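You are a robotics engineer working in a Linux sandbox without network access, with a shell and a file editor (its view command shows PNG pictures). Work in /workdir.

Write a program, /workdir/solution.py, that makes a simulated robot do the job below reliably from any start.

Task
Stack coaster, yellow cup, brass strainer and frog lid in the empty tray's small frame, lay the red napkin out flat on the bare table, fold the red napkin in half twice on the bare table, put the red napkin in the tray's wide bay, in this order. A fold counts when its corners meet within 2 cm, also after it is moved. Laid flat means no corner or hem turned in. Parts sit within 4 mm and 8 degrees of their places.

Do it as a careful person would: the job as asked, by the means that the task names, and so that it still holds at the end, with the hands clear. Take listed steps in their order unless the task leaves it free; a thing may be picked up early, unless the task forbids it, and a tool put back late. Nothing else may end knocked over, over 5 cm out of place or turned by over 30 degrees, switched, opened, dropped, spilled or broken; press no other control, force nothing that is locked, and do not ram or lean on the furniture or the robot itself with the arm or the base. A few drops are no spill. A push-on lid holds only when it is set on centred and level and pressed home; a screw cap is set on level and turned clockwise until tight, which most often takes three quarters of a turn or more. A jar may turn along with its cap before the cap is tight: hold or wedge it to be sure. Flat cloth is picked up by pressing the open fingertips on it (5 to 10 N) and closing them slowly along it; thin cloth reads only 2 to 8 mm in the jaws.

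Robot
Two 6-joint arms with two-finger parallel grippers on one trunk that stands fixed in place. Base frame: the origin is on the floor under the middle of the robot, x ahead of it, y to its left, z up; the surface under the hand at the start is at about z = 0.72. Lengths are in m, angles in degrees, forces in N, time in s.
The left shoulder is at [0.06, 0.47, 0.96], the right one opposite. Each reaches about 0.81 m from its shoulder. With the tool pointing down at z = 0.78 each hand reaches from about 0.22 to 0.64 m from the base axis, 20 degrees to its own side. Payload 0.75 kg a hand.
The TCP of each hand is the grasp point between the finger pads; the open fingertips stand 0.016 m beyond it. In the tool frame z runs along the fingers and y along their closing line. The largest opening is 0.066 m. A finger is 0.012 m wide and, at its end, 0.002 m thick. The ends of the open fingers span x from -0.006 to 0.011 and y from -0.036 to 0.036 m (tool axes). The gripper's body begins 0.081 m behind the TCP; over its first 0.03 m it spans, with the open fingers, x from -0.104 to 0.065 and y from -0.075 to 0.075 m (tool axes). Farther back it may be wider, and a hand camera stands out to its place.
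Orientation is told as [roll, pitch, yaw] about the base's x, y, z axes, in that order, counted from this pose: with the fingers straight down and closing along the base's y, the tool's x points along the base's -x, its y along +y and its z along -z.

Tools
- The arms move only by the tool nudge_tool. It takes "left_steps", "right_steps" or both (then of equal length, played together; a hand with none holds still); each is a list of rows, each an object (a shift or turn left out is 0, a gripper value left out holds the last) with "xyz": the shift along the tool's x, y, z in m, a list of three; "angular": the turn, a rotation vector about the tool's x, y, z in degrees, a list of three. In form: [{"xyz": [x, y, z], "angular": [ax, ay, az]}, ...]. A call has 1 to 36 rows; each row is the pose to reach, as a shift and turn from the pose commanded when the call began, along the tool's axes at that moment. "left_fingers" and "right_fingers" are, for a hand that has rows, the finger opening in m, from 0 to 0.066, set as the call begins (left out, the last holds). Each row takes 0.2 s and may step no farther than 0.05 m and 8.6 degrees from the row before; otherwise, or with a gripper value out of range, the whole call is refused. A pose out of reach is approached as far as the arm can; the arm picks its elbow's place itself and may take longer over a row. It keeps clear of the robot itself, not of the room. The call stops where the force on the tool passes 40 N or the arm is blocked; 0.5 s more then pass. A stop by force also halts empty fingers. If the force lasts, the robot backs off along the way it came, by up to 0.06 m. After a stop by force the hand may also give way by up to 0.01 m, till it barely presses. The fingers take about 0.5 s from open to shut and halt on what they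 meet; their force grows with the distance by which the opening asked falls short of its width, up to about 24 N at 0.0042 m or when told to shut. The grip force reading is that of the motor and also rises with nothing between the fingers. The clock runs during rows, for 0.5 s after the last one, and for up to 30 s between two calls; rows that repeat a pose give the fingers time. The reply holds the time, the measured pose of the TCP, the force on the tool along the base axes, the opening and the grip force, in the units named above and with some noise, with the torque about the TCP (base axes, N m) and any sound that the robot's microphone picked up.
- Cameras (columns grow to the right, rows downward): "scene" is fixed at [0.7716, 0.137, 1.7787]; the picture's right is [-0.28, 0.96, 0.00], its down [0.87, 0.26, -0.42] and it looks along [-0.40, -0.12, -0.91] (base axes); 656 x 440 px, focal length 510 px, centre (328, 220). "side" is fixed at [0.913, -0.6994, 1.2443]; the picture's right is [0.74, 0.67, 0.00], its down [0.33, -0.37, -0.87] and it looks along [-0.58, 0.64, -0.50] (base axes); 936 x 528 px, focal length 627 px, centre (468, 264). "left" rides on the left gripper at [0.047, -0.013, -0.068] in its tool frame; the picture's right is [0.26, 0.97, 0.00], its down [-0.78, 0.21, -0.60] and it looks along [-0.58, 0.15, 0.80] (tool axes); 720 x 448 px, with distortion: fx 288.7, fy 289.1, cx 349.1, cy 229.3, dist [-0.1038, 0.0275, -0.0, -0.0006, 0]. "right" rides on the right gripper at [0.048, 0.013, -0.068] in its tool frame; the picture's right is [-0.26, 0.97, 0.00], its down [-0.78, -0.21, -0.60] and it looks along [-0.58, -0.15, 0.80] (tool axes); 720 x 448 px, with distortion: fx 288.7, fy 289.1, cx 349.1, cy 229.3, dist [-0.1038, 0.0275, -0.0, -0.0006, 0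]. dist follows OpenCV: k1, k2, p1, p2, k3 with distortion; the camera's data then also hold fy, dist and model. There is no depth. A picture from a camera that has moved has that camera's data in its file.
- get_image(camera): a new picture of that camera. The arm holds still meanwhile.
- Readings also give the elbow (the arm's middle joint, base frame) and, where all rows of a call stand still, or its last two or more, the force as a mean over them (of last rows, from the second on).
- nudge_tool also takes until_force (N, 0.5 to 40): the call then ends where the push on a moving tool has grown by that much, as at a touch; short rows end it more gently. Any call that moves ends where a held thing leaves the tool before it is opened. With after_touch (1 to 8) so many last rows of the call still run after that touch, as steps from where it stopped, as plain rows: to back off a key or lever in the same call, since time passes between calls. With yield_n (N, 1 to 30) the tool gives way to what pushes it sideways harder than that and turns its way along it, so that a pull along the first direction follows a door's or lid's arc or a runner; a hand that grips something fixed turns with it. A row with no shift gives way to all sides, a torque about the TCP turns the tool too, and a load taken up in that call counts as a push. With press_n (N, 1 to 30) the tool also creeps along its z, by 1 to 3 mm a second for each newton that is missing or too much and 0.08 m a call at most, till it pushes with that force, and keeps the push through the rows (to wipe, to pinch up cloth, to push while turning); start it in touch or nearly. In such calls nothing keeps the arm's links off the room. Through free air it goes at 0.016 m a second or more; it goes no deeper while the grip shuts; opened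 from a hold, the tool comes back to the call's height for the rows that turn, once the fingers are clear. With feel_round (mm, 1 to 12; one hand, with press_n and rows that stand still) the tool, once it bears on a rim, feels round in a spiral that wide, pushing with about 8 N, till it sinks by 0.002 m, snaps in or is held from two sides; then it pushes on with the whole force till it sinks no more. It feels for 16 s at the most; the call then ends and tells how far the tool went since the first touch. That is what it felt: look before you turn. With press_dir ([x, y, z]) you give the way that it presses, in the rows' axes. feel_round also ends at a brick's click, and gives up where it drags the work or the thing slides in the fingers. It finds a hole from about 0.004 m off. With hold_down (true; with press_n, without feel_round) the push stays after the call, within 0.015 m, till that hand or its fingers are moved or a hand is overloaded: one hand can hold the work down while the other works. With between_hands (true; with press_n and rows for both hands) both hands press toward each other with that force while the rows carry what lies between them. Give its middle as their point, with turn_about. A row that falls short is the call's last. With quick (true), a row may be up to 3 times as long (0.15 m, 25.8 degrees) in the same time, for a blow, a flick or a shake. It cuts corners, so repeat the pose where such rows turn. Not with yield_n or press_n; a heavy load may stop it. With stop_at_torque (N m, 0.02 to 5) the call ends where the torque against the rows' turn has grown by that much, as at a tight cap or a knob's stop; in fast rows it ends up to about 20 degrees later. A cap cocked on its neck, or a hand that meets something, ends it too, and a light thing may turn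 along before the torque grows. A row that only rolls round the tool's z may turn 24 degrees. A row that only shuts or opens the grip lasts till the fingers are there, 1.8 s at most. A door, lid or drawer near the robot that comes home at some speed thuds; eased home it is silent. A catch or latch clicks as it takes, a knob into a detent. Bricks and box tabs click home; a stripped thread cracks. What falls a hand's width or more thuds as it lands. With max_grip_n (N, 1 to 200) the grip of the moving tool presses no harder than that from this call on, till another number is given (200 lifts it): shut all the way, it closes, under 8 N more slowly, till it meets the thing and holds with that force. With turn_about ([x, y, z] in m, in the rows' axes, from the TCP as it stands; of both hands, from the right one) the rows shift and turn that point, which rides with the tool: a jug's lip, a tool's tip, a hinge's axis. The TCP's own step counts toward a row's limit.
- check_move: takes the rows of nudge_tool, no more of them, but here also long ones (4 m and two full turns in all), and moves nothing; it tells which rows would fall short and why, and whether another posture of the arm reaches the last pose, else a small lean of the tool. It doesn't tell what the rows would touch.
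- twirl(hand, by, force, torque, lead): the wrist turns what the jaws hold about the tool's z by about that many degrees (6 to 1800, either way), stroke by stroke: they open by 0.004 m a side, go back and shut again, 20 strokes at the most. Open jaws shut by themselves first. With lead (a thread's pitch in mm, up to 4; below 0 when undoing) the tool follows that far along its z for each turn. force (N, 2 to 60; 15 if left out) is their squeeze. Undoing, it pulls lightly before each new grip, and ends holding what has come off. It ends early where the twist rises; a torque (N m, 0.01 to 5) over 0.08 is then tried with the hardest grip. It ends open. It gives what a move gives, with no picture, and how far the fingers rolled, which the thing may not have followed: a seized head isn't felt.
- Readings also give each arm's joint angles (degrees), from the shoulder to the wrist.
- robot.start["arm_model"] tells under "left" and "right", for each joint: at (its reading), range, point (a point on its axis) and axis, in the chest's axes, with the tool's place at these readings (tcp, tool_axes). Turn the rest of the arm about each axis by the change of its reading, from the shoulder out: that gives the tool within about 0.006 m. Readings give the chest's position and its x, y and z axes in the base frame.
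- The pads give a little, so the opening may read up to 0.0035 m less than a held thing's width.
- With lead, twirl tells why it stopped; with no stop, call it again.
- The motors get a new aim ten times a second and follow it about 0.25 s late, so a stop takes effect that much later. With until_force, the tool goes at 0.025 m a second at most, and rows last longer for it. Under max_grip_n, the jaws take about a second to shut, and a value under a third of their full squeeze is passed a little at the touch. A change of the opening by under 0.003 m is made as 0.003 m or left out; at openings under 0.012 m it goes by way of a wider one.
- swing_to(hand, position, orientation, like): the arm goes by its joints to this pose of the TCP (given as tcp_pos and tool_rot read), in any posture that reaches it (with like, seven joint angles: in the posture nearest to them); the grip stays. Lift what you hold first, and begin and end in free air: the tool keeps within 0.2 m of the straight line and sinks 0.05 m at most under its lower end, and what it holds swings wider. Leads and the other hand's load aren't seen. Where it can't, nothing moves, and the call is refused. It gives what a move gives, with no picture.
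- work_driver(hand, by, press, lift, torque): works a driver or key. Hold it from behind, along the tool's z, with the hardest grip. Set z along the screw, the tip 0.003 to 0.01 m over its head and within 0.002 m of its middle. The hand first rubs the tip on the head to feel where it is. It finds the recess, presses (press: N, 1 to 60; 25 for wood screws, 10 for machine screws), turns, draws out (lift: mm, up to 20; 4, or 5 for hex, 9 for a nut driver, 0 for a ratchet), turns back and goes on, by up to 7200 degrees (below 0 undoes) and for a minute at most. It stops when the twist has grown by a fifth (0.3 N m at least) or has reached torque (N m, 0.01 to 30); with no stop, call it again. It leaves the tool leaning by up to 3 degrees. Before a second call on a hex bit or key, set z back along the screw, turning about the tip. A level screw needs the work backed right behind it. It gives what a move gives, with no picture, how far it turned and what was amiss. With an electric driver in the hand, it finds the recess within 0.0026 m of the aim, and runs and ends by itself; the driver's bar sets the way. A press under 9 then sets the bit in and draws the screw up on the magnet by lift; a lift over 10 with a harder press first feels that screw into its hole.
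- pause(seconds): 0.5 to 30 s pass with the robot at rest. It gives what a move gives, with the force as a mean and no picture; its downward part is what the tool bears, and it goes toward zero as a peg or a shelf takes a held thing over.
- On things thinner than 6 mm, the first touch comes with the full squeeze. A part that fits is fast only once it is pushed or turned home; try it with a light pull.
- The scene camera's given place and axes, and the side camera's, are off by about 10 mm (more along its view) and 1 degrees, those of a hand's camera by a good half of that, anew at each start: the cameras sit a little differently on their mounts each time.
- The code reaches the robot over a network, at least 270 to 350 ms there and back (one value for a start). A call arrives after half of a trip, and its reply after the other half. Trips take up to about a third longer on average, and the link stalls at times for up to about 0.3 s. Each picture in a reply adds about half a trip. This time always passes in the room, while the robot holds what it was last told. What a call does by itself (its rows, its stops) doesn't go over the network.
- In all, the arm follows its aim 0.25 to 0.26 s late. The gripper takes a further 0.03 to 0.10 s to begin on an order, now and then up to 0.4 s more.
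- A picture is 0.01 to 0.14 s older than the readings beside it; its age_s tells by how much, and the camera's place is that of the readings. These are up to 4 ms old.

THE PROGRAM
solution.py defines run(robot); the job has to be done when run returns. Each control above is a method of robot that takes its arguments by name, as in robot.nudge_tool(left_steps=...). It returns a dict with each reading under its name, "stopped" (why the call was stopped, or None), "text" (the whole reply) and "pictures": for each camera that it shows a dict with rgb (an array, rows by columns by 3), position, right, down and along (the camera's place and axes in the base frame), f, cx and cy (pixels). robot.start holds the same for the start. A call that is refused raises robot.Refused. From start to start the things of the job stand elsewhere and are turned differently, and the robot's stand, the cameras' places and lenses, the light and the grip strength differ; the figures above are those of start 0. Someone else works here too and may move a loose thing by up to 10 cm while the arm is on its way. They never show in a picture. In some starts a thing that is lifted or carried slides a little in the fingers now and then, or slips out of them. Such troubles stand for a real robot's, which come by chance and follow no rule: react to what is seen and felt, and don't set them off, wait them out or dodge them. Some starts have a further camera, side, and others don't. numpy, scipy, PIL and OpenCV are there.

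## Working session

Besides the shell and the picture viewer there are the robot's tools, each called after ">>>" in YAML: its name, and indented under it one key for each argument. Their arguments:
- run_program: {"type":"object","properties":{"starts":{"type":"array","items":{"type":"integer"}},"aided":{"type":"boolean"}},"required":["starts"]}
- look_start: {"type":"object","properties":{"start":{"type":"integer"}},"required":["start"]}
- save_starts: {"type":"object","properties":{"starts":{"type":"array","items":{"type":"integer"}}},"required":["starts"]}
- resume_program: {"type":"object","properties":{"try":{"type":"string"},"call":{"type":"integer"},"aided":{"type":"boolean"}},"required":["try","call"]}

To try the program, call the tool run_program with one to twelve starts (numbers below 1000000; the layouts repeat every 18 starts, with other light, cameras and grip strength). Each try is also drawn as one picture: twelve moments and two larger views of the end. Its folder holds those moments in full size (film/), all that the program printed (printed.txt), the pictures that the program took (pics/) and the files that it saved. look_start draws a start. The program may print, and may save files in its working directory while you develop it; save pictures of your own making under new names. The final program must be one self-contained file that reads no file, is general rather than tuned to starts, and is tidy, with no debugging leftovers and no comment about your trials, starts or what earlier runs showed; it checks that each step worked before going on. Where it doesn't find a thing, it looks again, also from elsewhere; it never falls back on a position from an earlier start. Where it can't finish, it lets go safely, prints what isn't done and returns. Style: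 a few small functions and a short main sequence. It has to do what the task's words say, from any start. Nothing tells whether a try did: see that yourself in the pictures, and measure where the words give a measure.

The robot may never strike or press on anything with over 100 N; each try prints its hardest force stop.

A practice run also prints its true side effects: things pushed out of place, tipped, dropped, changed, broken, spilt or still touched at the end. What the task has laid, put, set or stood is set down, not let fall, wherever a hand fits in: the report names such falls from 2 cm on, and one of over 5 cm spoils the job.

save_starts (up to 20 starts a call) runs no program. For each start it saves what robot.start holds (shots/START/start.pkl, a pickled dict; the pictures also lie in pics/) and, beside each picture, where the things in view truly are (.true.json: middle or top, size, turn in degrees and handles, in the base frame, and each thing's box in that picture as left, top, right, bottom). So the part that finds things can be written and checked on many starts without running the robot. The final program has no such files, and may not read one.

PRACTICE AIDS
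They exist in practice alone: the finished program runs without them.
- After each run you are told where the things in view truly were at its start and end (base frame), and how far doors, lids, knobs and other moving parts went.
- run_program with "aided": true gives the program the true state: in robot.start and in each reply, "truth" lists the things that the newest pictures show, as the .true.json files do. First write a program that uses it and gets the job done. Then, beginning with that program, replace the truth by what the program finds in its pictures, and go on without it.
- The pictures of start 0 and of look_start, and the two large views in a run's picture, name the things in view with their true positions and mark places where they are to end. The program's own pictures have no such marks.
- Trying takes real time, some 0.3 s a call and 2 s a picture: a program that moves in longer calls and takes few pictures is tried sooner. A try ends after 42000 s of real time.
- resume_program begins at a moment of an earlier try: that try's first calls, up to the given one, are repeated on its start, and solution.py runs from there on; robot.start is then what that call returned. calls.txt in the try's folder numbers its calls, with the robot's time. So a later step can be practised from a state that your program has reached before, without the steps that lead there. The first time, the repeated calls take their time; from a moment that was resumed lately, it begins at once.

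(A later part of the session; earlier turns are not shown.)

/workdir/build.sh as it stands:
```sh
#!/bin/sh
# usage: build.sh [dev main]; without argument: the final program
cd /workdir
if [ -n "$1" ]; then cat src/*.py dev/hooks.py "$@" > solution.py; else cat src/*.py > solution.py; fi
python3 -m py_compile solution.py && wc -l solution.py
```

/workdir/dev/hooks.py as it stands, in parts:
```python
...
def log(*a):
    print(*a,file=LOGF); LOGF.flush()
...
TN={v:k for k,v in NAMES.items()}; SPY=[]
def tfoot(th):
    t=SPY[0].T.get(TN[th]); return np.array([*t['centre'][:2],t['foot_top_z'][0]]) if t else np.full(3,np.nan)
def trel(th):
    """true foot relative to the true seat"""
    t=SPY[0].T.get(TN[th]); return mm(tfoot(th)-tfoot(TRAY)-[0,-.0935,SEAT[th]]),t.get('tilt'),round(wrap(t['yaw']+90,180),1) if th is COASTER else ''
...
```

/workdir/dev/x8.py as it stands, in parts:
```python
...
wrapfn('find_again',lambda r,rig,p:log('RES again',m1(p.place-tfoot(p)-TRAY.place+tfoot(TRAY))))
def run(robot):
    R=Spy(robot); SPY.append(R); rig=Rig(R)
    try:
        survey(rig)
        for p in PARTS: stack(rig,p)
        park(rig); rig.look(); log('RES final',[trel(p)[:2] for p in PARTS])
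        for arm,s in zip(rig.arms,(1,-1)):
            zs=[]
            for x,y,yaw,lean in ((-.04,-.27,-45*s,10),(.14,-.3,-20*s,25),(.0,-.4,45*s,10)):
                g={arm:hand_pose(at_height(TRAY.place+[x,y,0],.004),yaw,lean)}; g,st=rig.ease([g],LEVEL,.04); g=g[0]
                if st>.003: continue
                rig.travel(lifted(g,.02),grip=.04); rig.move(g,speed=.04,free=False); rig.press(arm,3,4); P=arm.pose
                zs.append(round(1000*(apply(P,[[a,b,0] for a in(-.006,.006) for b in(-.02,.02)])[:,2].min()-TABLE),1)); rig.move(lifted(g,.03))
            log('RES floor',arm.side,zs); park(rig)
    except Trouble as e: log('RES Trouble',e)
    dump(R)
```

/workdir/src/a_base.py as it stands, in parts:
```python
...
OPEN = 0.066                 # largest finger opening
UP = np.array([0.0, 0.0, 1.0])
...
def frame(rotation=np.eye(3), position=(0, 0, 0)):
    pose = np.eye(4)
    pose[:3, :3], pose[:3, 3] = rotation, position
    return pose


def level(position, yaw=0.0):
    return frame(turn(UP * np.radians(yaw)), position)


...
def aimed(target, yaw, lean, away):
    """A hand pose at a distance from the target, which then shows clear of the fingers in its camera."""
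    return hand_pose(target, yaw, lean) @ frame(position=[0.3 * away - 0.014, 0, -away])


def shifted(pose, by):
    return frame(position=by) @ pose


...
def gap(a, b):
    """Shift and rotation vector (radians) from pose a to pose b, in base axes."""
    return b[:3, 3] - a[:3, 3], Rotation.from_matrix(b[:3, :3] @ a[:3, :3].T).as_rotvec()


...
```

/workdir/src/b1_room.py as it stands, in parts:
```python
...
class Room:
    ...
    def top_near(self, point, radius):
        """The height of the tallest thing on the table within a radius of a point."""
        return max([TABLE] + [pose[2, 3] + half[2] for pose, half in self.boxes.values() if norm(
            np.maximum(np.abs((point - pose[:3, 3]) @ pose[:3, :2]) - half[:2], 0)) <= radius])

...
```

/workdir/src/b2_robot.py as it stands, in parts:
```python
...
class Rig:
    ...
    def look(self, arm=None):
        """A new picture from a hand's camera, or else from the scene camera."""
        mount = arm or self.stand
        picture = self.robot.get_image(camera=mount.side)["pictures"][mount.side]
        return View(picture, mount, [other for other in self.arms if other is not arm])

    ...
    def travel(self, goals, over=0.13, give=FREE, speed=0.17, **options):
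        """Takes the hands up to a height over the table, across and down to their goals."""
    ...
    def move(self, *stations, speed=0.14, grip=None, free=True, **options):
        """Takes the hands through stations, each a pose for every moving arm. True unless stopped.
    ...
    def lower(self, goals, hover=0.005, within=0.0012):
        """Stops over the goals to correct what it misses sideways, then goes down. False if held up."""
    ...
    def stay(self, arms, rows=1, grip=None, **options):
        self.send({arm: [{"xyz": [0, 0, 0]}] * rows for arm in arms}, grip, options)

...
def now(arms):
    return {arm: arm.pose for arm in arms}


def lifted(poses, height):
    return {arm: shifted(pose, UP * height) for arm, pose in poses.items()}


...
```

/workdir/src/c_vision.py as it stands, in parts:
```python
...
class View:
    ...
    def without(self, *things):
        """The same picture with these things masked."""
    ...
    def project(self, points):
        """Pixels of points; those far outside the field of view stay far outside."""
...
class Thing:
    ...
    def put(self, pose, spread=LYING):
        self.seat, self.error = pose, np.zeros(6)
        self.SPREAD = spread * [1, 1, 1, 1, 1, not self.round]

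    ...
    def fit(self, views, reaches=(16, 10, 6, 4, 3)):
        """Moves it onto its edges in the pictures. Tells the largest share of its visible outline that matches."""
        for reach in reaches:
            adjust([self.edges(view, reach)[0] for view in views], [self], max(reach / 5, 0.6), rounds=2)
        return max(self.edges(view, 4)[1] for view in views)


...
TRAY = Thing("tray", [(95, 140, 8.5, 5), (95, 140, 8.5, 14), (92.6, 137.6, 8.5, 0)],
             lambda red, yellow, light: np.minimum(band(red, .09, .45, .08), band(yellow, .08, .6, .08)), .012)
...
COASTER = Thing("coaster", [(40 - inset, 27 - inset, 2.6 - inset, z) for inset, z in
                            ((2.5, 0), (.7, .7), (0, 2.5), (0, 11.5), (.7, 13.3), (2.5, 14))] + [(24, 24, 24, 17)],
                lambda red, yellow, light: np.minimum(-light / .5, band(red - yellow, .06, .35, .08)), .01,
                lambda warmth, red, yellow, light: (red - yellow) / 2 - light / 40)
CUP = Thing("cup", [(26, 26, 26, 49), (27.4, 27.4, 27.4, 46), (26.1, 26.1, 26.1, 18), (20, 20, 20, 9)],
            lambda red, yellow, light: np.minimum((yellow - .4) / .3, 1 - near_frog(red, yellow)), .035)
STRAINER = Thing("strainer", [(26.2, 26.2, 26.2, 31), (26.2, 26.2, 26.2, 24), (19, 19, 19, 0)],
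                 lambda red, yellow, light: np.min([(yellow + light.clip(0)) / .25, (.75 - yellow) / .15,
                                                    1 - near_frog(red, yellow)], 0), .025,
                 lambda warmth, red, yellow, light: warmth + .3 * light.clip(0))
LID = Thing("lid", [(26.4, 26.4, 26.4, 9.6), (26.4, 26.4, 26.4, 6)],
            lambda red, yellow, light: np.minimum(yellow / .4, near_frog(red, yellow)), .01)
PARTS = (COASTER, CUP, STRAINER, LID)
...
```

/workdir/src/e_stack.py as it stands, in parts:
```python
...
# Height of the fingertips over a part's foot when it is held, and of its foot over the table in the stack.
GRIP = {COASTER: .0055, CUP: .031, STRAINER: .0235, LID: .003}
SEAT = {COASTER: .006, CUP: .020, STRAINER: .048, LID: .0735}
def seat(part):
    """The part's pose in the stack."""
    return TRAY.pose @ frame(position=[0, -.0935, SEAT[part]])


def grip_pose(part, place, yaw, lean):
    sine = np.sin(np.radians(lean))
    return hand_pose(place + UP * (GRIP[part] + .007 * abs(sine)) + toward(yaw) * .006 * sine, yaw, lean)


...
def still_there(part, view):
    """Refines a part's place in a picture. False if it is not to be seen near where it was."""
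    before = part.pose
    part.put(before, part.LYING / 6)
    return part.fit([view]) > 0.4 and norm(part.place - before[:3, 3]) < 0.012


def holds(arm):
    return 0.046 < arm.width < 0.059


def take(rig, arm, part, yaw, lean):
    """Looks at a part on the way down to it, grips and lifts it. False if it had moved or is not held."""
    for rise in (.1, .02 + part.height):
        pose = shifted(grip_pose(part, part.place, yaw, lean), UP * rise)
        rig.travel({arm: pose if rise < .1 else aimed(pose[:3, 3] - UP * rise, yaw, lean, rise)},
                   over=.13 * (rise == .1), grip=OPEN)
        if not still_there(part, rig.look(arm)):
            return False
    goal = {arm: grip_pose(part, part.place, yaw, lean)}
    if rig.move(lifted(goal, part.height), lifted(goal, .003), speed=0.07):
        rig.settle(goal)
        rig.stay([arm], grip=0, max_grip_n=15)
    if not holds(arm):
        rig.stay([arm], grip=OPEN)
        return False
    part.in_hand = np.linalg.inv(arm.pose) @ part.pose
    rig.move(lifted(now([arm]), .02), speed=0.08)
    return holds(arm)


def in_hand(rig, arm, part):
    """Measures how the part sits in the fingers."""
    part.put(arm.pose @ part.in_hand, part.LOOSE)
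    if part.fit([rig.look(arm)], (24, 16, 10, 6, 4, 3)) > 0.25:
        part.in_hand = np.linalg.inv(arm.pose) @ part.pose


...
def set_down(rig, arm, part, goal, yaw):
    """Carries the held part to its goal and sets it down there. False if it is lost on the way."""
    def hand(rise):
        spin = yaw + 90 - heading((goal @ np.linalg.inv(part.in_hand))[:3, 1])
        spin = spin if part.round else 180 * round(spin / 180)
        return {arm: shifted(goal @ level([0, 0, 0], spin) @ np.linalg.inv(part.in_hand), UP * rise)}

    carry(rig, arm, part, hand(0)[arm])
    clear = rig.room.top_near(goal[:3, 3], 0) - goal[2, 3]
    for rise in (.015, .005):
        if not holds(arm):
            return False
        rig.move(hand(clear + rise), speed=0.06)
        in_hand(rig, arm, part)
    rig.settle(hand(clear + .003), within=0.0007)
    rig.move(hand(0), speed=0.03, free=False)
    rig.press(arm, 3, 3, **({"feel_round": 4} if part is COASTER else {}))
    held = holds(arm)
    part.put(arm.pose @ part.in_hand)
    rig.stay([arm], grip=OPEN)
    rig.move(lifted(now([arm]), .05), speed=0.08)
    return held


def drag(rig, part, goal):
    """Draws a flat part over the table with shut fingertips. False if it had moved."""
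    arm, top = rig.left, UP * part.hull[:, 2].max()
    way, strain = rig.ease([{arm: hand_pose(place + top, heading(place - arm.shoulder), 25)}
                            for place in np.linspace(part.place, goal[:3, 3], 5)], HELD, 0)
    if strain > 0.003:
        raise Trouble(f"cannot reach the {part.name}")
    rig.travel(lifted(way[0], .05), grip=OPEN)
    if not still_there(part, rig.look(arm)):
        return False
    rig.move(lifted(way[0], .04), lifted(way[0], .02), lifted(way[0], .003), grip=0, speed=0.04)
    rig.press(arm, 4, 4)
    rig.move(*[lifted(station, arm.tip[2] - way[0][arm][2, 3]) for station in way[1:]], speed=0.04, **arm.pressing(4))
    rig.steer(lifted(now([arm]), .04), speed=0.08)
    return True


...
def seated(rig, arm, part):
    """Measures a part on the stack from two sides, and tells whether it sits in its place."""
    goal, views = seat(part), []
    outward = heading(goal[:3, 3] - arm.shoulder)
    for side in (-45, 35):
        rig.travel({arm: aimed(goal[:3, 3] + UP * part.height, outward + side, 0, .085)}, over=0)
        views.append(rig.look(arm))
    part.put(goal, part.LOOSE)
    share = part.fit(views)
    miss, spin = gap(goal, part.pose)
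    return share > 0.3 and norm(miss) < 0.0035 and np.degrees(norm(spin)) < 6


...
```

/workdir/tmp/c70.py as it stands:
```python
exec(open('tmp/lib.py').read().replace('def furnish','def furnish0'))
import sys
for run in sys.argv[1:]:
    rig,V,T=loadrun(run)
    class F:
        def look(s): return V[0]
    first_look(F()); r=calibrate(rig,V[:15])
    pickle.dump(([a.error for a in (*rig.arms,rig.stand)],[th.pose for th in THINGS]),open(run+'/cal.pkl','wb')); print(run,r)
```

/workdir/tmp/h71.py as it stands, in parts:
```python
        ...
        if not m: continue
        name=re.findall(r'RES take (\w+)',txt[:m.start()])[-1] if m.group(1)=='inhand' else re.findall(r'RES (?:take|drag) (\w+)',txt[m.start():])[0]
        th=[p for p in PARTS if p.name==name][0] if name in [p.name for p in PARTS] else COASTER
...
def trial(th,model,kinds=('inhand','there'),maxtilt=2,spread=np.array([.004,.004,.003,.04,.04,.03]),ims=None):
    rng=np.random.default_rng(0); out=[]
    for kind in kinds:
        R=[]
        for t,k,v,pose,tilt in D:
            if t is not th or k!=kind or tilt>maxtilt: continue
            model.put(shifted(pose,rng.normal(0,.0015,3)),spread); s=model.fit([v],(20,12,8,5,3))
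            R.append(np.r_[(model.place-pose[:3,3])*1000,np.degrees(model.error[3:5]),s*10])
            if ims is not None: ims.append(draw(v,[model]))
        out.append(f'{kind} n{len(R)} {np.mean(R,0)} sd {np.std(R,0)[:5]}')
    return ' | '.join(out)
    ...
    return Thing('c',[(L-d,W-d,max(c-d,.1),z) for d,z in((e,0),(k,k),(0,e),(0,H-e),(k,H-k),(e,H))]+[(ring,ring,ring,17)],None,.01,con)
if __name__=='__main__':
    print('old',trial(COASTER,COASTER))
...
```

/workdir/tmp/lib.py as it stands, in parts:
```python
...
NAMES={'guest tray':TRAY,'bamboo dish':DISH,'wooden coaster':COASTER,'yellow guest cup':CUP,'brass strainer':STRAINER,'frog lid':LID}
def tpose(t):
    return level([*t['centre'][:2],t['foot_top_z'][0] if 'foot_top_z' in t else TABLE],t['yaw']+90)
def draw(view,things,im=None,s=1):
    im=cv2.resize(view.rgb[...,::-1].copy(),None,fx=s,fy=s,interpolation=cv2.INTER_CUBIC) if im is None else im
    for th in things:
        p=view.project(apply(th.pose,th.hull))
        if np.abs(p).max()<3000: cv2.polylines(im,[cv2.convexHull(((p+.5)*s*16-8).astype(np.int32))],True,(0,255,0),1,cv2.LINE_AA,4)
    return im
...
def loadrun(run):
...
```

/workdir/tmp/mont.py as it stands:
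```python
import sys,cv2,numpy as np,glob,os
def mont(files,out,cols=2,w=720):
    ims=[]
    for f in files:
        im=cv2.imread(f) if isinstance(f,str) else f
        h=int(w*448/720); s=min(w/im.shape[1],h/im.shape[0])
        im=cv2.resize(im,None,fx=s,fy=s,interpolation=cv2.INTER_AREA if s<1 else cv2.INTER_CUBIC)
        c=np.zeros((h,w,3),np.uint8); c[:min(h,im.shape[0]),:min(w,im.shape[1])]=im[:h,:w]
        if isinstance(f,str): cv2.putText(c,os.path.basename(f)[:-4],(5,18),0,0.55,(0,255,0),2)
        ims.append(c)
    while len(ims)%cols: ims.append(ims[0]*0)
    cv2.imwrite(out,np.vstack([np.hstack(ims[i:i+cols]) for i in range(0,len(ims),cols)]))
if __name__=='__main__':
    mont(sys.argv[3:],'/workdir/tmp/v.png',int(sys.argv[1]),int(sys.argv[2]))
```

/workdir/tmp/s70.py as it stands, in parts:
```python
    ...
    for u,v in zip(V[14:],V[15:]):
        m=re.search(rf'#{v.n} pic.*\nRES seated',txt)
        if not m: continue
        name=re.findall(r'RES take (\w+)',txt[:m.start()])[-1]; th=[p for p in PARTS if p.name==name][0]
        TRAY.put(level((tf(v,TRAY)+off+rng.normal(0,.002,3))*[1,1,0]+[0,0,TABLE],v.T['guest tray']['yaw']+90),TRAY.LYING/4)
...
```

View /workdir/tmp/v.png

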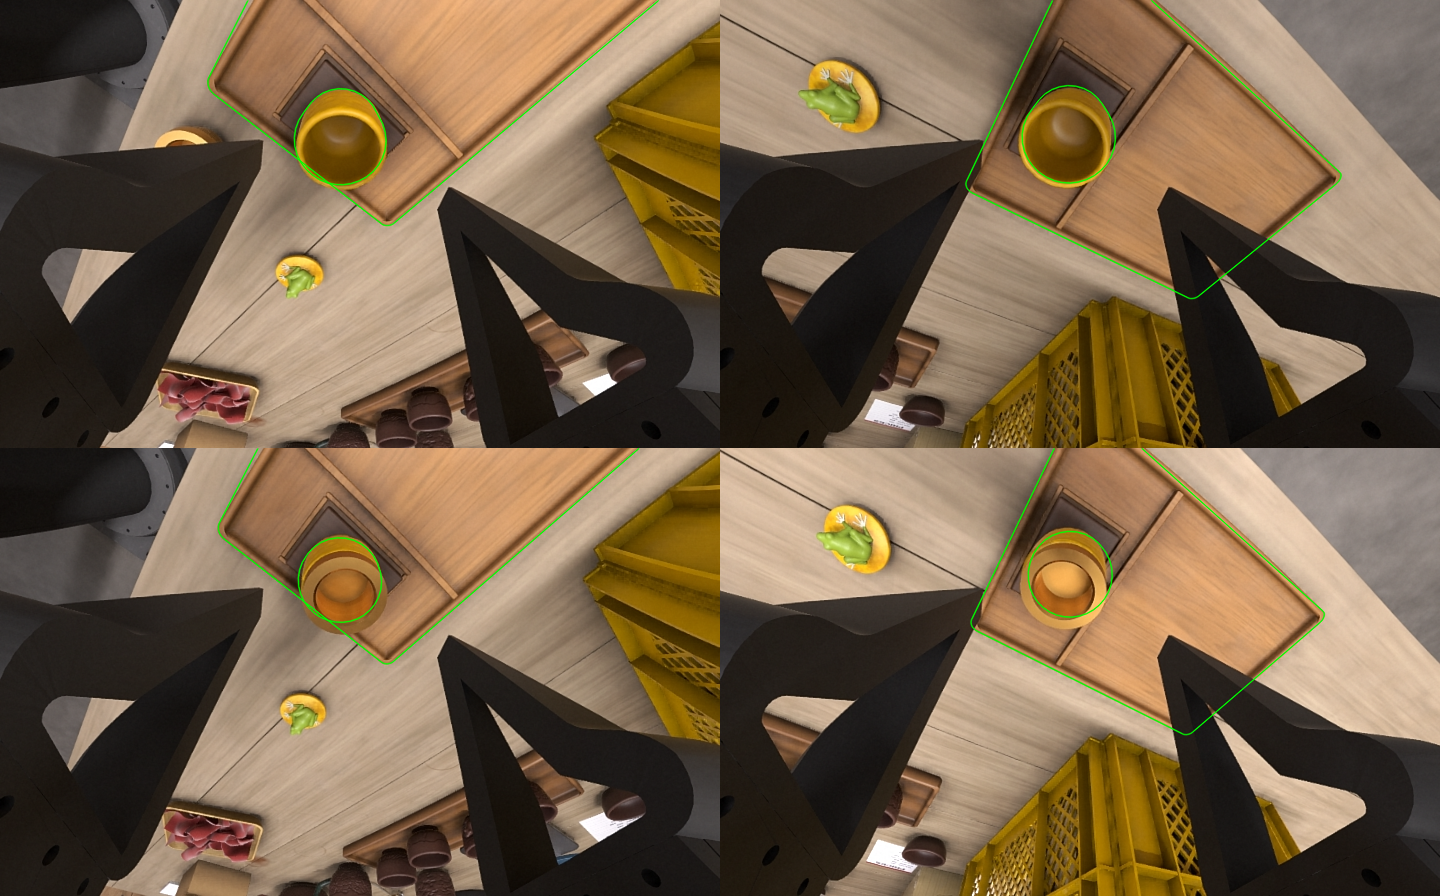

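```bash
cd /workdir && python3 - <<'E'
s=open('src/e_stack.py').read()
s=s.replace("GRIP = {COASTER: .0055, CUP: .031, STRAINER: .0235, LID: .003}","GRIP = {COASTER: .0038, CUP: .031, STRAINER: .0235, LID: .0035}")
a=s.index("def take("); b=s.index("def in_hand(")
s=s[:a]+'''def take(rig, arm, part, yaw, lean):
    """Looks at a part on the way down to it, grips and lifts it. False if it had moved or is not held."""
    for rise in (.1, .02 + part.height):
        pose = shifted(grip_pose(part, part.place, yaw, lean), UP * rise)
        rig.travel({arm: pose if rise < .1 else aimed(pose[:3, 3] - UP * rise, yaw, lean, rise)},
                   over=.13 * (rise == .1), grip=OPEN)
        if not still_there(part, rig.look(arm)):
            return False
    goal = {arm: grip_pose(part, part.place, yaw, lean)}
    if rig.move(lifted(goal, .025), speed=0.07) and rig.lower(goal, within=.002):
        rig.stay([arm], grip=0, max_grip_n=22)
    part.in_hand = np.linalg.inv(arm.pose) @ part.pose
    rig.move(lifted(now([arm]), .025), speed=0.06, grip=None if holds(arm) else OPEN)
    return holds(arm)


'''+s[b:]
a=s.index("    clear = rig.room.top_near(goal"); b=s.index("def drag(")
s=s[:a]+'''    clear = rig.room.top_near(goal[:3, 3], 0) - goal[2, 3]
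    for rise in (.024, .012):
        if not holds(arm):
            return False
        rig.move(hand(clear + rise), speed=0.06)
        in_hand(rig, arm, part)
    rig.lower(hand(max(0, .0025 - GRIP[part] + .003) * (part is LID)), hover=min(clear, .003) + .005, within=.0008)
    held = holds(arm)
    part.put(arm.pose @ part.in_hand)
    rig.stay([arm], grip=arm.width + .008)
    rig.move(lifted(now([arm]), .02), speed=0.04)
    rig.move(lifted(now([arm]), .03), grip=OPEN)
    return held


'''+s[b:]
s=s.replace('''    rig.travel(lifted(way[0], .05), grip=OPEN)
    if not still_there(part, rig.look(arm)):
        return False
    rig.move(lifted(way[0], .04), lifted(way[0], .02), lifted(way[0], .003), grip=0, speed=0.04)
''','''    rig.travel({arm: way[0][arm] @ frame(position=[.01, 0, -.07])}, grip=OPEN)
    if not still_there(part, rig.look(arm)):
        return False
    rig.move(lifted(way[0], .02), lifted(way[0], .003), grip=0, speed=0.04)
''')
s=s.replace('''    part.put(goal, part.LOOSE)
    share = part.fit(views)
    miss, spin = gap(goal, part.pose)
''','''    TRAY.put(TRAY.pose, TRAY.LYING / 4)
    TRAY.fit([view.without(part) for view in views])
    part.put(part.pose, part.LOOSE)
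    share = part.fit(views)
    miss, spin = gap(seat(part), part.pose)
''')
open('src/e_stack.py','w').write(s)
s=open('dev/x8.py').read()
s=s.replace("def run(robot):",'''_seated=seated
def seated(rig,arm,p):
    _seated(rig,arm,p); d,tilt,_=trel(p); ok=max(map(abs,d))<=3 and tilt<=2
    if not ok: p.put(level(tfoot(p)+TRAY.place-tfoot(TRAY),SPY[0].T[TN[p]]['yaw']+90))
    return ok
def run(robot):''')
s=s.replace("    except Trouble as e: log('RES Trouble',e)","    except Trouble as e: log('RES Trouble',e)\n    except Exception: log('RES Error',traceback.format_exc()[-600:])")
open('dev/x8.py','w').write(s)
E
./build.sh dev/x8.py
```

```text
1185 solution.py
```

>>> run_program:
  starts: [0,1,2,4,9,12]
  aided: true

```text
start 0: the program ran to its end; ended at 293 s after 147 calls; force stops 0; side effects: none; picture: runs/073_start0/film.png
truly, at the start (base frame, m): wooden coaster middle [0.597, 0.286, 0.728], turned 164.0 degrees; yellow guest cup middle [0.587, 0.156, 0.745], turned 103.0 degrees; brass strainer middle [0.428, 0.124, 0.736], turned 94.0 degrees; frog lid middle [0.366, 0.035, 0.737], turned -45.0 degrees; red napkin middle [0.399, -0.296, 0.738], its own corners [[0.318, -0.228, 0.749], [0.323, -0.365, 0.748], [0.481, -0.365, 0.725], [0.466, -0.215, 0.73]], 31% lying open; bare table top [0.493, 0.04, 0.72], turned -90.0 degrees; tray's wide bay top [0.385, 0.364, 0.726], turned -90.0 degrees; guest tray middle [0.385, 0.32, 0.728], turned -90.0 degrees; bamboo dish middle [0.401, -0.297, 0.731], turned -86.0 degrees; spare wooden slat middle [0.692, 0.385, 0.886], turned -90.0 degrees; white-rimmed tasting cup middle [0.795, 0.153, 0.754], turned -160.0 degrees
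truly, at the end (base frame, m): wooden coaster middle [0.386, 0.225, 0.734], turned -90.0 degrees; yellow guest cup middle [0.385, 0.226, 0.765], turned 78.0 degrees; brass strainer middle [0.384, 0.226, 0.784], turned 99.0 degrees; frog lid middle [0.383, 0.225, 0.811], turned 2.0 degrees; red napkin middle [0.399, -0.296, 0.738], its own corners [[0.318, -0.228, 0.749], [0.323, -0.365, 0.748], [0.481, -0.365, 0.725], [0.466, -0.215, 0.73]], 31% lying open; bare table top [0.493, 0.04, 0.72], turned -90.0 degrees; tray's wide bay top [0.385, 0.364, 0.726], turned -90.0 degrees; guest tray middle [0.385, 0.32, 0.728], turned -90.0 degrees; bamboo dish middle [0.401, -0.297, 0.731], turned -86.0 degrees
truly, parts that move: tea scale tare button slides from 0 (shut) to 2 (open) mm: -0 at the start, -0 to -0 on the way, -0 at the end

start 1: the program ran to its end; ended at 68 s after 30 calls; force stops 0; side effects: none; picture: runs/073_start1/film.png
truly, at the start (base frame, m): wooden coaster middle [0.575, 0.3, 0.728], turned -81.0 degrees; yellow guest cup middle [0.564, 0.192, 0.745], turned -87.0 degrees; brass strainer middle [0.48, 0.098, 0.736], turned -136.0 degrees; frog lid middle [0.374, 0.106, 0.737], turned -177.0 degrees; red napkin middle [0.407, -0.265, 0.738], its own corners [[0.317, -0.209, 0.749], [0.343, -0.345, 0.748], [0.499, -0.321, 0.725], [0.462, -0.175, 0.73]], 31% lying open; bare table top [0.493, 0.04, 0.72], turned -90.0 degrees; tray's wide bay top [0.385, 0.364, 0.726], turned -90.0 degrees; bamboo dish middle [0.41, -0.265, 0.731], turned -77.0 degrees; guest tray middle [0.385, 0.32, 0.728], turned -90.0 degrees; spare wooden slat middle [0.692, 0.385, 0.886], turned -90.0 degrees; white tea cup middle [0.702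, 0.458, 0.872], turned 145.0 degrees
truly, at the end (base frame, m): wooden coaster middle [0.624, 0.286, 0.728], turned -83.0 degrees; yellow guest cup middle [0.564, 0.192, 0.745], turned -87.0 degrees; brass strainer middle [0.48, 0.098, 0.736], turned -136.0 degrees; frog lid middle [0.374, 0.106, 0.737], turned -177.0 degrees; red napkin middle [0.407, -0.265, 0.738], its own corners [[0.317, -0.209, 0.749], [0.343, -0.345, 0.748], [0.499, -0.321, 0.725], [0.462, -0.175, 0.73]], 31% lying open; bare table top [0.493, 0.04, 0.72], turned -90.0 degrees; tray's wide bay top [0.385, 0.364, 0.726], turned -90.0 degrees; guest tray middle [0.385, 0.32, 0.728], turned -90.0 degrees; bamboo dish middle [0.41, -0.265, 0.731], turned -77.0 degrees

start 2: the program ran to its end; ended at 100 s after 42 calls; force stops 0; side effects: guest coaster is still touched; picture: runs/073_start2/film.png
truly, at the start (base frame, m): wooden coaster middle [0.743, 0.305, 0.728], turned 52.0 degrees; yellow guest cup middle [0.667, 0.168, 0.745], turned 4.0 degrees; brass strainer middle [0.491, 0.064, 0.736], turned -88.0 degrees; frog lid middle [0.484, 0.175, 0.737], turned -159.0 degrees; red napkin middle [0.527, -0.272, 0.738], its own corners [[0.443, -0.208, 0.749], [0.455, -0.345, 0.748], [0.613, -0.337, 0.725], [0.591, -0.188, 0.73]], 31% lying open; bare table top [0.593, 0.09, 0.72], turned -90.0 degrees; tray's wide bay top [0.485, 0.414, 0.726], turned -90.0 degrees; guest tray middle [0.485, 0.37, 0.728], turned -90.0 degrees; spare wooden slat middle [0.791, 0.435, 0.886], turned -90.0 degrees; white tea cup middle [0.802, 0.508, 0.872], turned 145.0 degrees; purple-banded tea cup middle [0.765, 0.585, 0.876], turned 171.0 degrees; bamboo dish middle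 [0.53, -0.273, 0.731], turned -83.0 degrees
truly, at the end (base frame, m): wooden coaster middle [0.49, 0.28, 0.763], turned 49.0 degrees; yellow guest cup middle [0.667, 0.168, 0.745], turned 4.0 degrees; brass strainer middle [0.491, 0.064, 0.736], turned -88.0 degrees; frog lid middle [0.484, 0.175, 0.737], turned -159.0 degrees; red napkin middle [0.527, -0.272, 0.738], its own corners [[0.443, -0.208, 0.749], [0.455, -0.345, 0.748], [0.613, -0.337, 0.725], [0.591, -0.188, 0.73]], 31% lying open; bare table top [0.593, 0.09, 0.72], turned -90.0 degrees; tray's wide bay top [0.485, 0.414, 0.726], turned -90.0 degrees; guest tray middle [0.485, 0.37, 0.728], turned -90.0 degrees; spare wooden slat middle [0.792, 0.435, 0.886], turned -90.0 degrees; white tea cup middle [0.802, 0.508, 0.872], turned 145.0 degrees; white-rimmed tasting cup middle [0.895, 0.203, 0.754], turned -160.0 degrees; purple-banded tea cup middle [0.765, 0.585, 0.876], turned 171.0 degrees; two-frog rock figurine middle [0.881, 0.473, 0.823], turned -90.0 degrees

start 4: the program ran to its end; ended at 333 s after 179 calls; force stops 0; side effects: none; picture: runs/073_start4/film.png
truly, at the start (base frame, m): wooden coaster middle [0.579, 0.25, 0.728], turned 118.0 degrees; yellow guest cup middle [0.596, 0.135, 0.745], turned -98.0 degrees; brass strainer middle [0.511, 0.093, 0.736], turned 33.0 degrees; frog lid middle [0.367, -0.012, 0.737], turned 26.0 degrees; red napkin middle [0.424, -0.329, 0.738], its own corners [[0.364, -0.242, 0.749], [0.333, -0.376, 0.748], [0.486, -0.417, 0.725], [0.511, -0.268, 0.73]], 31% lying open; bare table top [0.493, 0.04, 0.72], turned -90.0 degrees; tray's wide bay top [0.385, 0.364, 0.726], turned -90.0 degrees; guest tray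 middle [0.385, 0.32, 0.728], turned -90.0 degrees; bamboo dish middle [0.427, -0.33, 0.731], turned -101.0 degrees; spare wooden slat middle [0.692, 0.385, 0.886], turned -90.0 degrees; white tea cup middle [0.702, 0.458, 0.872], turned 145.0 degrees
truly, at the end (base frame, m): wooden coaster middle [0.386, 0.225, 0.734], turned 90.0 degrees; yellow guest cup middle [0.385, 0.226, 0.765], turned -143.0 degrees; brass strainer middle [0.386, 0.226, 0.784], turned 38.0 degrees; frog lid middle [0.387, 0.226, 0.811], turned 45.0 degrees; red napkin middle [0.424, -0.329, 0.738], its own corners [[0.364, -0.242, 0.749], [0.333, -0.376, 0.748], [0.486, -0.417, 0.725], [0.511, -0.268, 0.73]], 31% lying open; bare table top [0.493, 0.04, 0.72], turned -90.0 degrees; tray's wide bay top [0.385, 0.364, 0.726], turned -90.0 degrees; guest tray middle [0.385, 0.32, 0.728], turned -90.0 degrees; bamboo dish middle [0.427, -0.33, 0.731], turned -101.0 degrees
truly, parts that move: tea scale tare button slides from 0 (shut) to 2 (open) mm: -0 at the start, -0 to -0 on the way, -0 at the end

start 9: the program ran to its end; ended at 80 s after 27 calls; force stops 0; side effects: none; picture: runs/073_start9/film.png
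truly, at the start (base frame, m): wooden coaster middle [0.688, 0.188, 0.728], turned -2.0 degrees; yellow guest cup middle [0.61, -0.067, 0.745], turned -25.0 degrees; brass strainer middle [0.486, -0.085, 0.736], turned -78.0 degrees; frog lid middle [0.357, -0.051, 0.737], turned 148.0 degrees; red napkin middle [0.455, -0.385, 0.738], its own corners [[0.391, -0.301, 0.749], [0.366, -0.436, 0.748], [0.521, -0.471, 0.725], [0.539, -0.322, 0.73]], 32% lying open; bare table top [0.493, -0.06, 0.72], turned -90.0 degrees; tray's wide bay top [0.385, 0.264, 0.726], turned -90.0 degrees; guest tray middle [0.385, 0.22, 0.728], turned -90.0 degrees; spare wooden slat middle [0.691, 0.285, 0.886], turned -90.0 degrees; bamboo dish middle [0.458, -0.387, 0.731], turned -98.0 degrees; white tea cup middle [0.702, 0.358, 0.872], turned 145.0 degrees; white-rimmed tasting cup middle [0.795, 0.053, 0.754], turned -160.0 degrees; purple-banded tea cup middle [0.665, 0.435, 0.876], turned 171.0 degrees
truly, at the end (base frame, m): wooden coaster middle [0.688, 0.188, 0.728], turned -2.0 degrees; yellow guest cup middle [0.61, -0.067, 0.745], turned -25.0 degrees; brass strainer middle [0.486, -0.085, 0.736], turned -78.0 degrees; frog lid middle [0.357, -0.051, 0.737], turned 148.0 degrees; red napkin middle [0.455, -0.385, 0.738], its own corners [[0.391, -0.301, 0.749], [0.366, -0.436, 0.748], [0.521, -0.471, 0.725], [0.539, -0.322, 0.73]], 32% lying open; bare table top [0.493, -0.06, 0.72], turned -90.0 degrees; tray's wide bay top [0.385, 0.264, 0.726], turned -90.0 degrees; bamboo dish middle [0.458, -0.387, 0.731], turned -98.0 degrees; guest tray middle [0.385, 0.22, 0.728], turned -90.0 degrees; box lid middle [0.62, -0.63, 0.806], turned -85.0 degrees; gift box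 middle [0.62, -0.63, 0.768], turned -85.0 degrees; tea serving jug middle [0.813, -0.369, 0.764], turned -130.0 degrees; black tasting cup middle [0.824, -0.23, 0.756], turned 125.0 degrees; moss-glazed tasting cup middle [0.799, -0.131, 0.754], turned 150.0 degrees; slop bowl middle [0.83, -0.55, 0.755], turned -90.0 degrees

start 12: the program ran to its end; ended at 325 s after 173 calls; force stops 0; side effects: none; picture: runs/073_start12/film.png
truly, at the start (base frame, m): wooden coaster middle [0.642, 0.348, 0.728], turned 148.0 degrees; yellow guest cup middle [0.649, 0.216, 0.745], turned 34.0 degrees; brass strainer middle [0.412, 0.226, 0.736], turned 47.0 degrees; frog lid middle [0.557, 0.168, 0.737], turned 86.0 degrees; red napkin middle [0.606, -0.19, 0.738], its own corners [[0.508, -0.15, 0.749], [0.556, -0.28, 0.748], [0.706, -0.231, 0.725], [0.646, -0.093, 0.73]], 32% lying open; bare table top [0.593, 0.14, 0.72], turned -90.0 degrees; tray's wide bay top [0.485, 0.464, 0.726], turned -90.0 degrees; guest tray middle [0.485, 0.42, 0.728], turned -90.0 degrees; bamboo dish middle [0.609, -0.19, 0.731], turned -68.0 degrees
truly, at the end (base frame, m): wooden coaster middle [0.485, 0.324, 0.734], turned -90.0 degrees; yellow guest cup middle [0.485, 0.325, 0.765], turned -1.0 degrees; brass strainer middle [0.484, 0.325, 0.784], turned 59.0 degrees; frog lid middle [0.484, 0.326, 0.811], turned 98.0 degrees; red napkin middle [0.606, -0.19, 0.738], its own corners [[0.508, -0.15, 0.749], [0.556, -0.28, 0.748], [0.706, -0.231, 0.725], [0.646, -0.093, 0.73]], 32% lying open; bare table top [0.593, 0.14, 0.72], turned -90.0 degrees; tray's wide bay top [0.485, 0.464, 0.726], turned -90.0 degrees
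truly, parts that move: tea scale tare button slides from 0 (shut) to 2 (open) mm: -0 at the start, -0 to -0 on the way, -0 at the end
```

```bash
cd /workdir && for r in runs/073_*; do echo $r; grep -h RES $r/dev.txt | grep -v 'there True' | cut -c5-150; done
```

```text
runs/073_start0
cal 0.74 [[-4, 3], [-2, 1], [-5, 4], [-3, 3], [-4, 3], [-4, 2]]
take coaster True l -105 -10 0.0532 33
  inhand [0.8, 1.9, -1.0] [-0.1  0.3 -0.1] vs true [0.9, 1.0, 0.2]
  inhand [-0.2, -0.1, -1.1] [0.5 0.2 0.1] vs true [1.2, 1.0, 0.8]
set True 0 [1.8, -1.0, 2.1]
seated False [-1.6, 0.1, -0.3] [-1.6  0.6 -0.5] TRUE [1, -2, 0] 0 0.0
take cup True l -31 15 0.0535 57
  inhand [0.1, 0.9, 1.7] [ 0.4 -0.8  0. ] vs true [-0.7, 2.2, 2.3]
  inhand [0.6, 0.9, -0.4] [0.4 0.1 0. ] vs true [-1.1, 1.6, 2.3]
set True -57 [0.6, -0.0, 1.6]
seated False [-2.2, 0.6, 2.6] [2.4 2.2 0. ] TRUE [0, -3, 0] 0 
take strainer True l -43 5 0.0497 84
  inhand [2.3, 1.4, 1.0] [-1.  0.  0.] vs true [0.8, 0.9, 1.3]
  inhand [0.1, 0.1, 0.1] [-0.  -0.6  0. ] vs true [0.0, 0.4, 1.1]
set True -37 [-0.3, -0.1, 1.0]
seated False [-0.9, 1.4, 1.4] [ 2.3 -1.6  0. ] TRUE [-1, -1, 0] 0 
take lid True l -55 5 0.0502 107
  inhand [0.0, 0.3, 1.6] [-0.6  0.9  0. ] vs true [1.3, 1.5, 1.0]
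  inhand [-0.0, 0.3, 0.1] [-0.1  0.7  0. ] vs true [1.3, 2.0, 1.7]
set True -7 [-1.3, 0.1, 3.7]
seated False [-0.9, -0.5, -0.7] [2.5 0.2 0. ] TRUE [-2, -2, 1] 0 
final [([1, -2, 0], 0), ([0, -1, 0], 0), ([-1, -1, 0], 0), ([-2, -2, 1], 0)]
STRAIN 38.0 ['hd50 t30>-130']
floor left [np.float64(1.3), np.float64(2.3)]
floor right [np.float64(-2.0), np.float64(0.7), np.float64(-1.6)]
runs/073_start1
cal 0.83 [[3, 5], [10, 4], [4, 8], [5, 7], [5, 6], [6, 5]]
  there False 0.12 [-51.7, 15.3, 0.0]
take coaster False l 18 45 0.0661 28
again [1.5, 3.8, 0.0]
Trouble cannot reach the coaster
runs/073_start12
cal 0.78 [[3, -6], [-1, -7], [3, -7], [1, -7], [1, -5], [1, -7]]
take coaster True l -132 -30 0.0531 33
  inhand [-4.1, 3.9, 0.4] [-0.9  1.  -2. ] vs true [3.0, 1.8, -0.8]
  inhand [-1.1, -1.1, 0.1] [-3.3  1.5 -3.5] vs true [2.4, 1.1, 0.2]
set True -1 [0.3, -1.2, 4.7]
seated False [-0.6, -0.0, -1.2] [-2.1  1.3 -1.7] TRUE [0, -1, 0] 4 -3.0
take coaster False l -3 5 0.013 60
again [-4.7, 2.8, -6.0]
take coaster True l 0 5 0.0533 71
  inhand [0.1, -0.4, 6.0] [-0.1 -0.1  0.1] vs true [-1.5, 0.8, 0.0]
  inhand [0.3, 0.8, -0.2] [-0.1  0.7  0.2] vs true [-1.6, 0.7, 0.8]
set True -1 [0.2, -0.6, 1.8]
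seated True [-1.5, -1.1, 0.6] [-1.1 -1.  -0.1] TRUE [0, -2, 0] 0 0.0
take cup True l -24 25 0.0526 95
  inhand [-1.8, -1.1, 2.1] [-0.2 -0.1  0. ] vs true [-2.4, 2.2, 2.5]
  inhand [1.3, -0.5, -0.3] [-0.5 -0.5  0. ] vs true [-2.7, 2.0, 2.3]
set True -59 [0.5, 0.2, 2.0]
seated False [-3.6, -1.2, 3.5] [-1.   2.1  0. ] TRUE [0, -1, 0] 0 
take strainer True l -35 5 0.0506 122
  inhand [1.4, 0.7, 0.8] [ 0.9 -1.1  0. ] vs true [-0.8, 0.6, 1.6]
  inhand [0.0, -0.3, -1.1] [-0.2 -0.1  0. ] vs true [-0.8, 0.6, 1.4]
set True -19 [-0.2, -0.3, 0.7]
seated False [-3.4, -2.7, -6.3] [ 0.1 -1.8  0. ] TRUE [-1, 0, 0] 0 
take lid True l -32 10 0.0508 146
  inhand [1.2, 0.5, 1.2] [0.8 1.2 0. ] vs true [0.0, 1.2, -0.5]
  inhand [-1.0, -0.0, -0.8] [ 0.3 -0.2  0. ] vs true [0.5, 1.4, 1.4]
set True -19 [0.2, 1.1, 3.5]
seated False [-2.4, -0.3, 0.4] [0.5 0.4 0. ] TRUE [-1, 0, 1] 0 
final [([0, -2, 0], 0), ([0, -1, 0], 0), ([-1, -1, 0], 0), ([-1, 0, 1], 0)]
STRAIN 52.4 ['hd50 t13>-130']
floor left [np.float64(-1.8), np.float64(0.4)]
STRAIN 3.4 ['hd45 t51>45']
STRAIN 93.4 ['hd27 t52>27']
STRAIN 67.4 ['hd-52 t20>128']
floor right []
runs/073_start2
cal 0.84 [[5, -3], [6, -4], [7, -3], [5, -3], [5, -4], [5, -4]]
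drag True [-85.4, -49.8, 0.0]
again [1.9, -0.4, 0.0]
take coaster True l -41 35 0.053 40
set_down Trouble a move was refused (row 8 steps farther than a row can; nothing moved)
Trouble a move was refused (row 8 steps farther than a row can; nothing moved)
runs/073_start4
cal 0.74 [[-4, 2], [0, 0], [-4, 4], [-4, 3], [-4, 2], [-3, 1]]
take coaster True l 28 5 0.0531 34
  inhand [0.1, -0.5, 0.7] [-0.6  0.6  0. ] vs true [-0.4, 1.3, 0.3]
  inhand [-0.9, 0.9, -0.8] [0.5 0.6 0.2] vs true [-0.6, 1.4, 1.1]
set True 0 [1.5, -0.4, 3.4]
seated True [-2.5, 0.1, -1.8] [ 0.2 -0.3  0.3] TRUE [1, -1, 0] 0 0.0
  there False 0.38 [-0.2, 1.3, 0.0]
take cup False l -32 20 0.066 56
again [1.7, -0.9, 0.0]
take cup True l -32 20 0.0535 67
  inhand [0.3, 0.9, 3.3] [-0.1 -2.   0. ] vs true [-0.7, 2.6, 2.5]
  inhand [-0.5, 1.0, -1.3] [ 1.6 -0.3  0. ] vs true [-1.4, 3.3, 3.1]
set True -77 [1.2, -0.2, 3.0]
seated False [-1.2, -1.8, -6.1] [-0.3 -0.4  0. ] TRUE [1, -3, 0] 0 
take strainer True l -40 10 0.0499 91
  inhand [0.5, -0.7, 1.3] [-0.6 -1.4  0. ] vs true [0.5, 1.0, 1.9]
  inhand [-0.3, -0.2, 0.1] [-0.2  0.9  0. ] vs true [-0.3, 0.7, 2.0]
set True -37 [-0.3, 0.2, 1.0]
seated False [-1.8, 2.3, -9.9] [0.3 0.9 0. ] TRUE [0, -1, 0] 0 
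take lid True l -58 5 0.0504 117
  inhand [1.3, 0.6, 0.4] [-1.  1.  0.] vs true [-0.2, 0.1, 1.2]
  inhand [-0.2, 0.2, 0.1] [-0.7  0.6  0. ] vs true [-0.1, -0.1, 1.4]
set True -37 [0.9, -1.4, 2.7]
seated False [-1.8, -1.2, 0.5] [2.5 3.4 0. ] TRUE [0, -4, 1] 0 
take lid True l -37 5 0.0505 140
  inhand [1.0, 0.7, -0.3] [-0.2  0.5  0. ] vs true [-0.1, 0.4, -0.0]
  inhand [-0.2, -0.3, -1.0] [-0.6  0.2  0. ] vs true [1.1, 0.1, 0.8]
set True -37 [0.1, -0.1, 1.8]
seated False [1.1, -0.2, 0.8] [2.6 2.  0. ] TRUE [2, -1, 1] 0 
final [([1, -2, 0], 0), ([0, -1, 0], 0), ([1, -1, 0], 0), ([2, -1, 1], 0)]
STRAIN 39.5 ['hd50 t30>-130']
floor left [np.float64(-1.8), np.float64(0.0)]
floor right [np.float64(-1.7), np.float64(0.4), np.float64(-1.3)]
runs/073_start9
cal 0.77 [[2, -1], [-2, -4], [4, -2], [1, -4], [0, -3], [0, -2]]
Trouble cannot reach the coaster
```

```bash
cd /workdir
(python3 tmp/c70.py runs/073_start0 runs/073_start4 & python3 tmp/c70.py runs/073_start12; wait) 
cat > tmp/d73.py <<'E'
exec(open('tmp/lib.py').read().replace('def furnish','def furnish0'))
import re
np.set_printoptions(precision=1)
TN={v:k for k,v in NAMES.items()}
def tf(v,th): t=v.T[TN[th]]; return np.array([*t['centre'][:2],t['foot_top_z'][0] if t['tilt']<1 and 'foot_top_z' in t else t['centre'][2]-t['size'][2]/2])
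D=[]
def load(*runs):
  for run in runs:
    rig,V,T=loadrun(run); E,P=pickle.load(open(run+'/cal.pkl','rb'))
    for a,e in zip((*rig.arms,rig.stand),E): a.error=e
    off=P[0][:3,3]-tf(V[0],TRAY); txt=open(run+'/dev.txt').read()
    for u,v in zip(V[14:],V[15:]):
        m=re.search(rf'#{v.n} pic.*\nRES +(inhand|there|seated)',txt)
        if not m: continue
        name=re.findall(r'RES take (\w+)',txt[:m.start()])[-1] if m.group(1)!='there' else (re.findall(r'RES (?:take|drag) (\w+)',txt[m.start():])+['coaster'])[0]
        th=([p for p in PARTS if p.name==name]+[COASTER])[0]
        if TN[th] in v.T: D.append((th,m.group(1),[u,v] if m.group(1)=='seated' else [v],level(tf(v,th)+off,v.T[TN[th]]['yaw']+90),v.T[TN[th]]['tilt']))
def trial(th,model,kinds=('inhand','there','seated'),maxtilt=2,spread=np.array([.004,.004,.003,.04,.04,.03]),ims=None,noise=.0015,reaches=(20,12,8,5,3)):
    rng=np.random.default_rng(0); out=[]
    for kind in kinds:
        R=[]
        for t,k,vs,pose,tilt in D:
            if t is not th or k!=kind or tilt>maxtilt: continue
            model.put(shifted(pose,rng.normal(0,noise,3)),spread); s=model.fit(vs,reaches)
            R.append(np.r_[(model.place-pose[:3,3])*1000,np.degrees(model.error[3:5]),s*10])
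            if ims is not None: ims+=[draw(v,[model]) for v in vs]
        out.append(f'{kind} n{len(R)} {np.mean(R,0)} sd {np.std(R,0)[:5]}')
    return '\n    '.join(out)
def crop(v,pose,model,r=110,s=3):
    model.put(pose); c=v.project(pose[:3,3]+UP*model.height); im=draw(v,[model],s=s); im=cv2.copyMakeBorder(im,r*s,r*s,r*s,r*s,0)
    x,y=(c*s).astype(int)+r*s; return im[y-r*s:y+r*s,x-r*s:x+r*s]
if __name__=='__main__':
    load('runs/073_start0','runs/073_start4','runs/073_start12')
    rows=[]
    for th in PARTS:
        print(th.name,trial(th,th))
        if th is not COASTER:
            H=[d for d in D if d[0] is th and d[1]=='inhand']; S=[d for d in D if d[0] is th and d[1]=='seated']; Q=[d for d in D if d[0] is th and d[1]=='there']
            rows.append(np.hstack([cv2.resize(crop(d[2][-1],d[3],th,r),(400,400),interpolation=cv2.INTER_AREA) for d,r in((Q[1],110),(H[1],120),(H[-1],120),(S[0],60))]))
    cv2.imwrite('tmp/v.png',np.vstack(rows))
E
python3 tmp/d73.py
```

```text
runs/073_start12 0.7785308889866301
runs/073_start0 0.7434358578966075
runs/073_start4 0.7444707984704307
coaster inhand n8 [ 0.1  0.8 -0.2 -0.1  0.   9.4] sd [1.5 0.4 0.9 0.3 0.7]
    there n8 [-1.   0.3 -0.4 -0.1  0.1  9.6] sd [1.1 2.  0.6 0.6 0.2]
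    seated n3 [-1.1  0.6  1.9 -0.7 -0.2  8.9] sd [0.3 0.2 0.5 0.5 0.3]
cup inhand n4 [-0.9  2.5  2.   0.3 -0.9  8. ] sd [0.4 0.4 0.4 0.5 0.5]
    there n8 [-2.4  1.7  2.7  0.4  0.9  9.4] sd [0.9 1.  0.8 0.4 0.8]
    seated n3 [-1.4  0.9  0.1  0.1  0.3  8. ] sd [0.6 1.  3.  0.9 1.3]
strainer inhand n6 [-0.4  0.7  1.2 -0.  -0.3  6.7] sd [1.1 0.4 0.8 0.9 0.4]
    there n6 [-0.7  0.4  1.7 -0.5 -0.7  9.9] sd [0.6 0.2 0.5 0.3 0.3]
    seated n3 [-2.1 -0.  -3.4  0.2 -0.5  5. ] sd [2.2 0.8 4.4 0.1 0.5]
lid inhand n8 [ 0.4  0.4  0.8 -0.4  0.9  8.1] sd [0.8 0.8 0.7 0.7 0.5]
    there n8 [-0.2 -0.6  0.6  0.2  1.1  9.5] sd [1.1 0.7 0.9 0.3 0.4]
    seated n4 [-0.7  0.5  2.4  1.1  0.5  9. ] sd [0.7 0.4 0.4 0.5 0.8]
```

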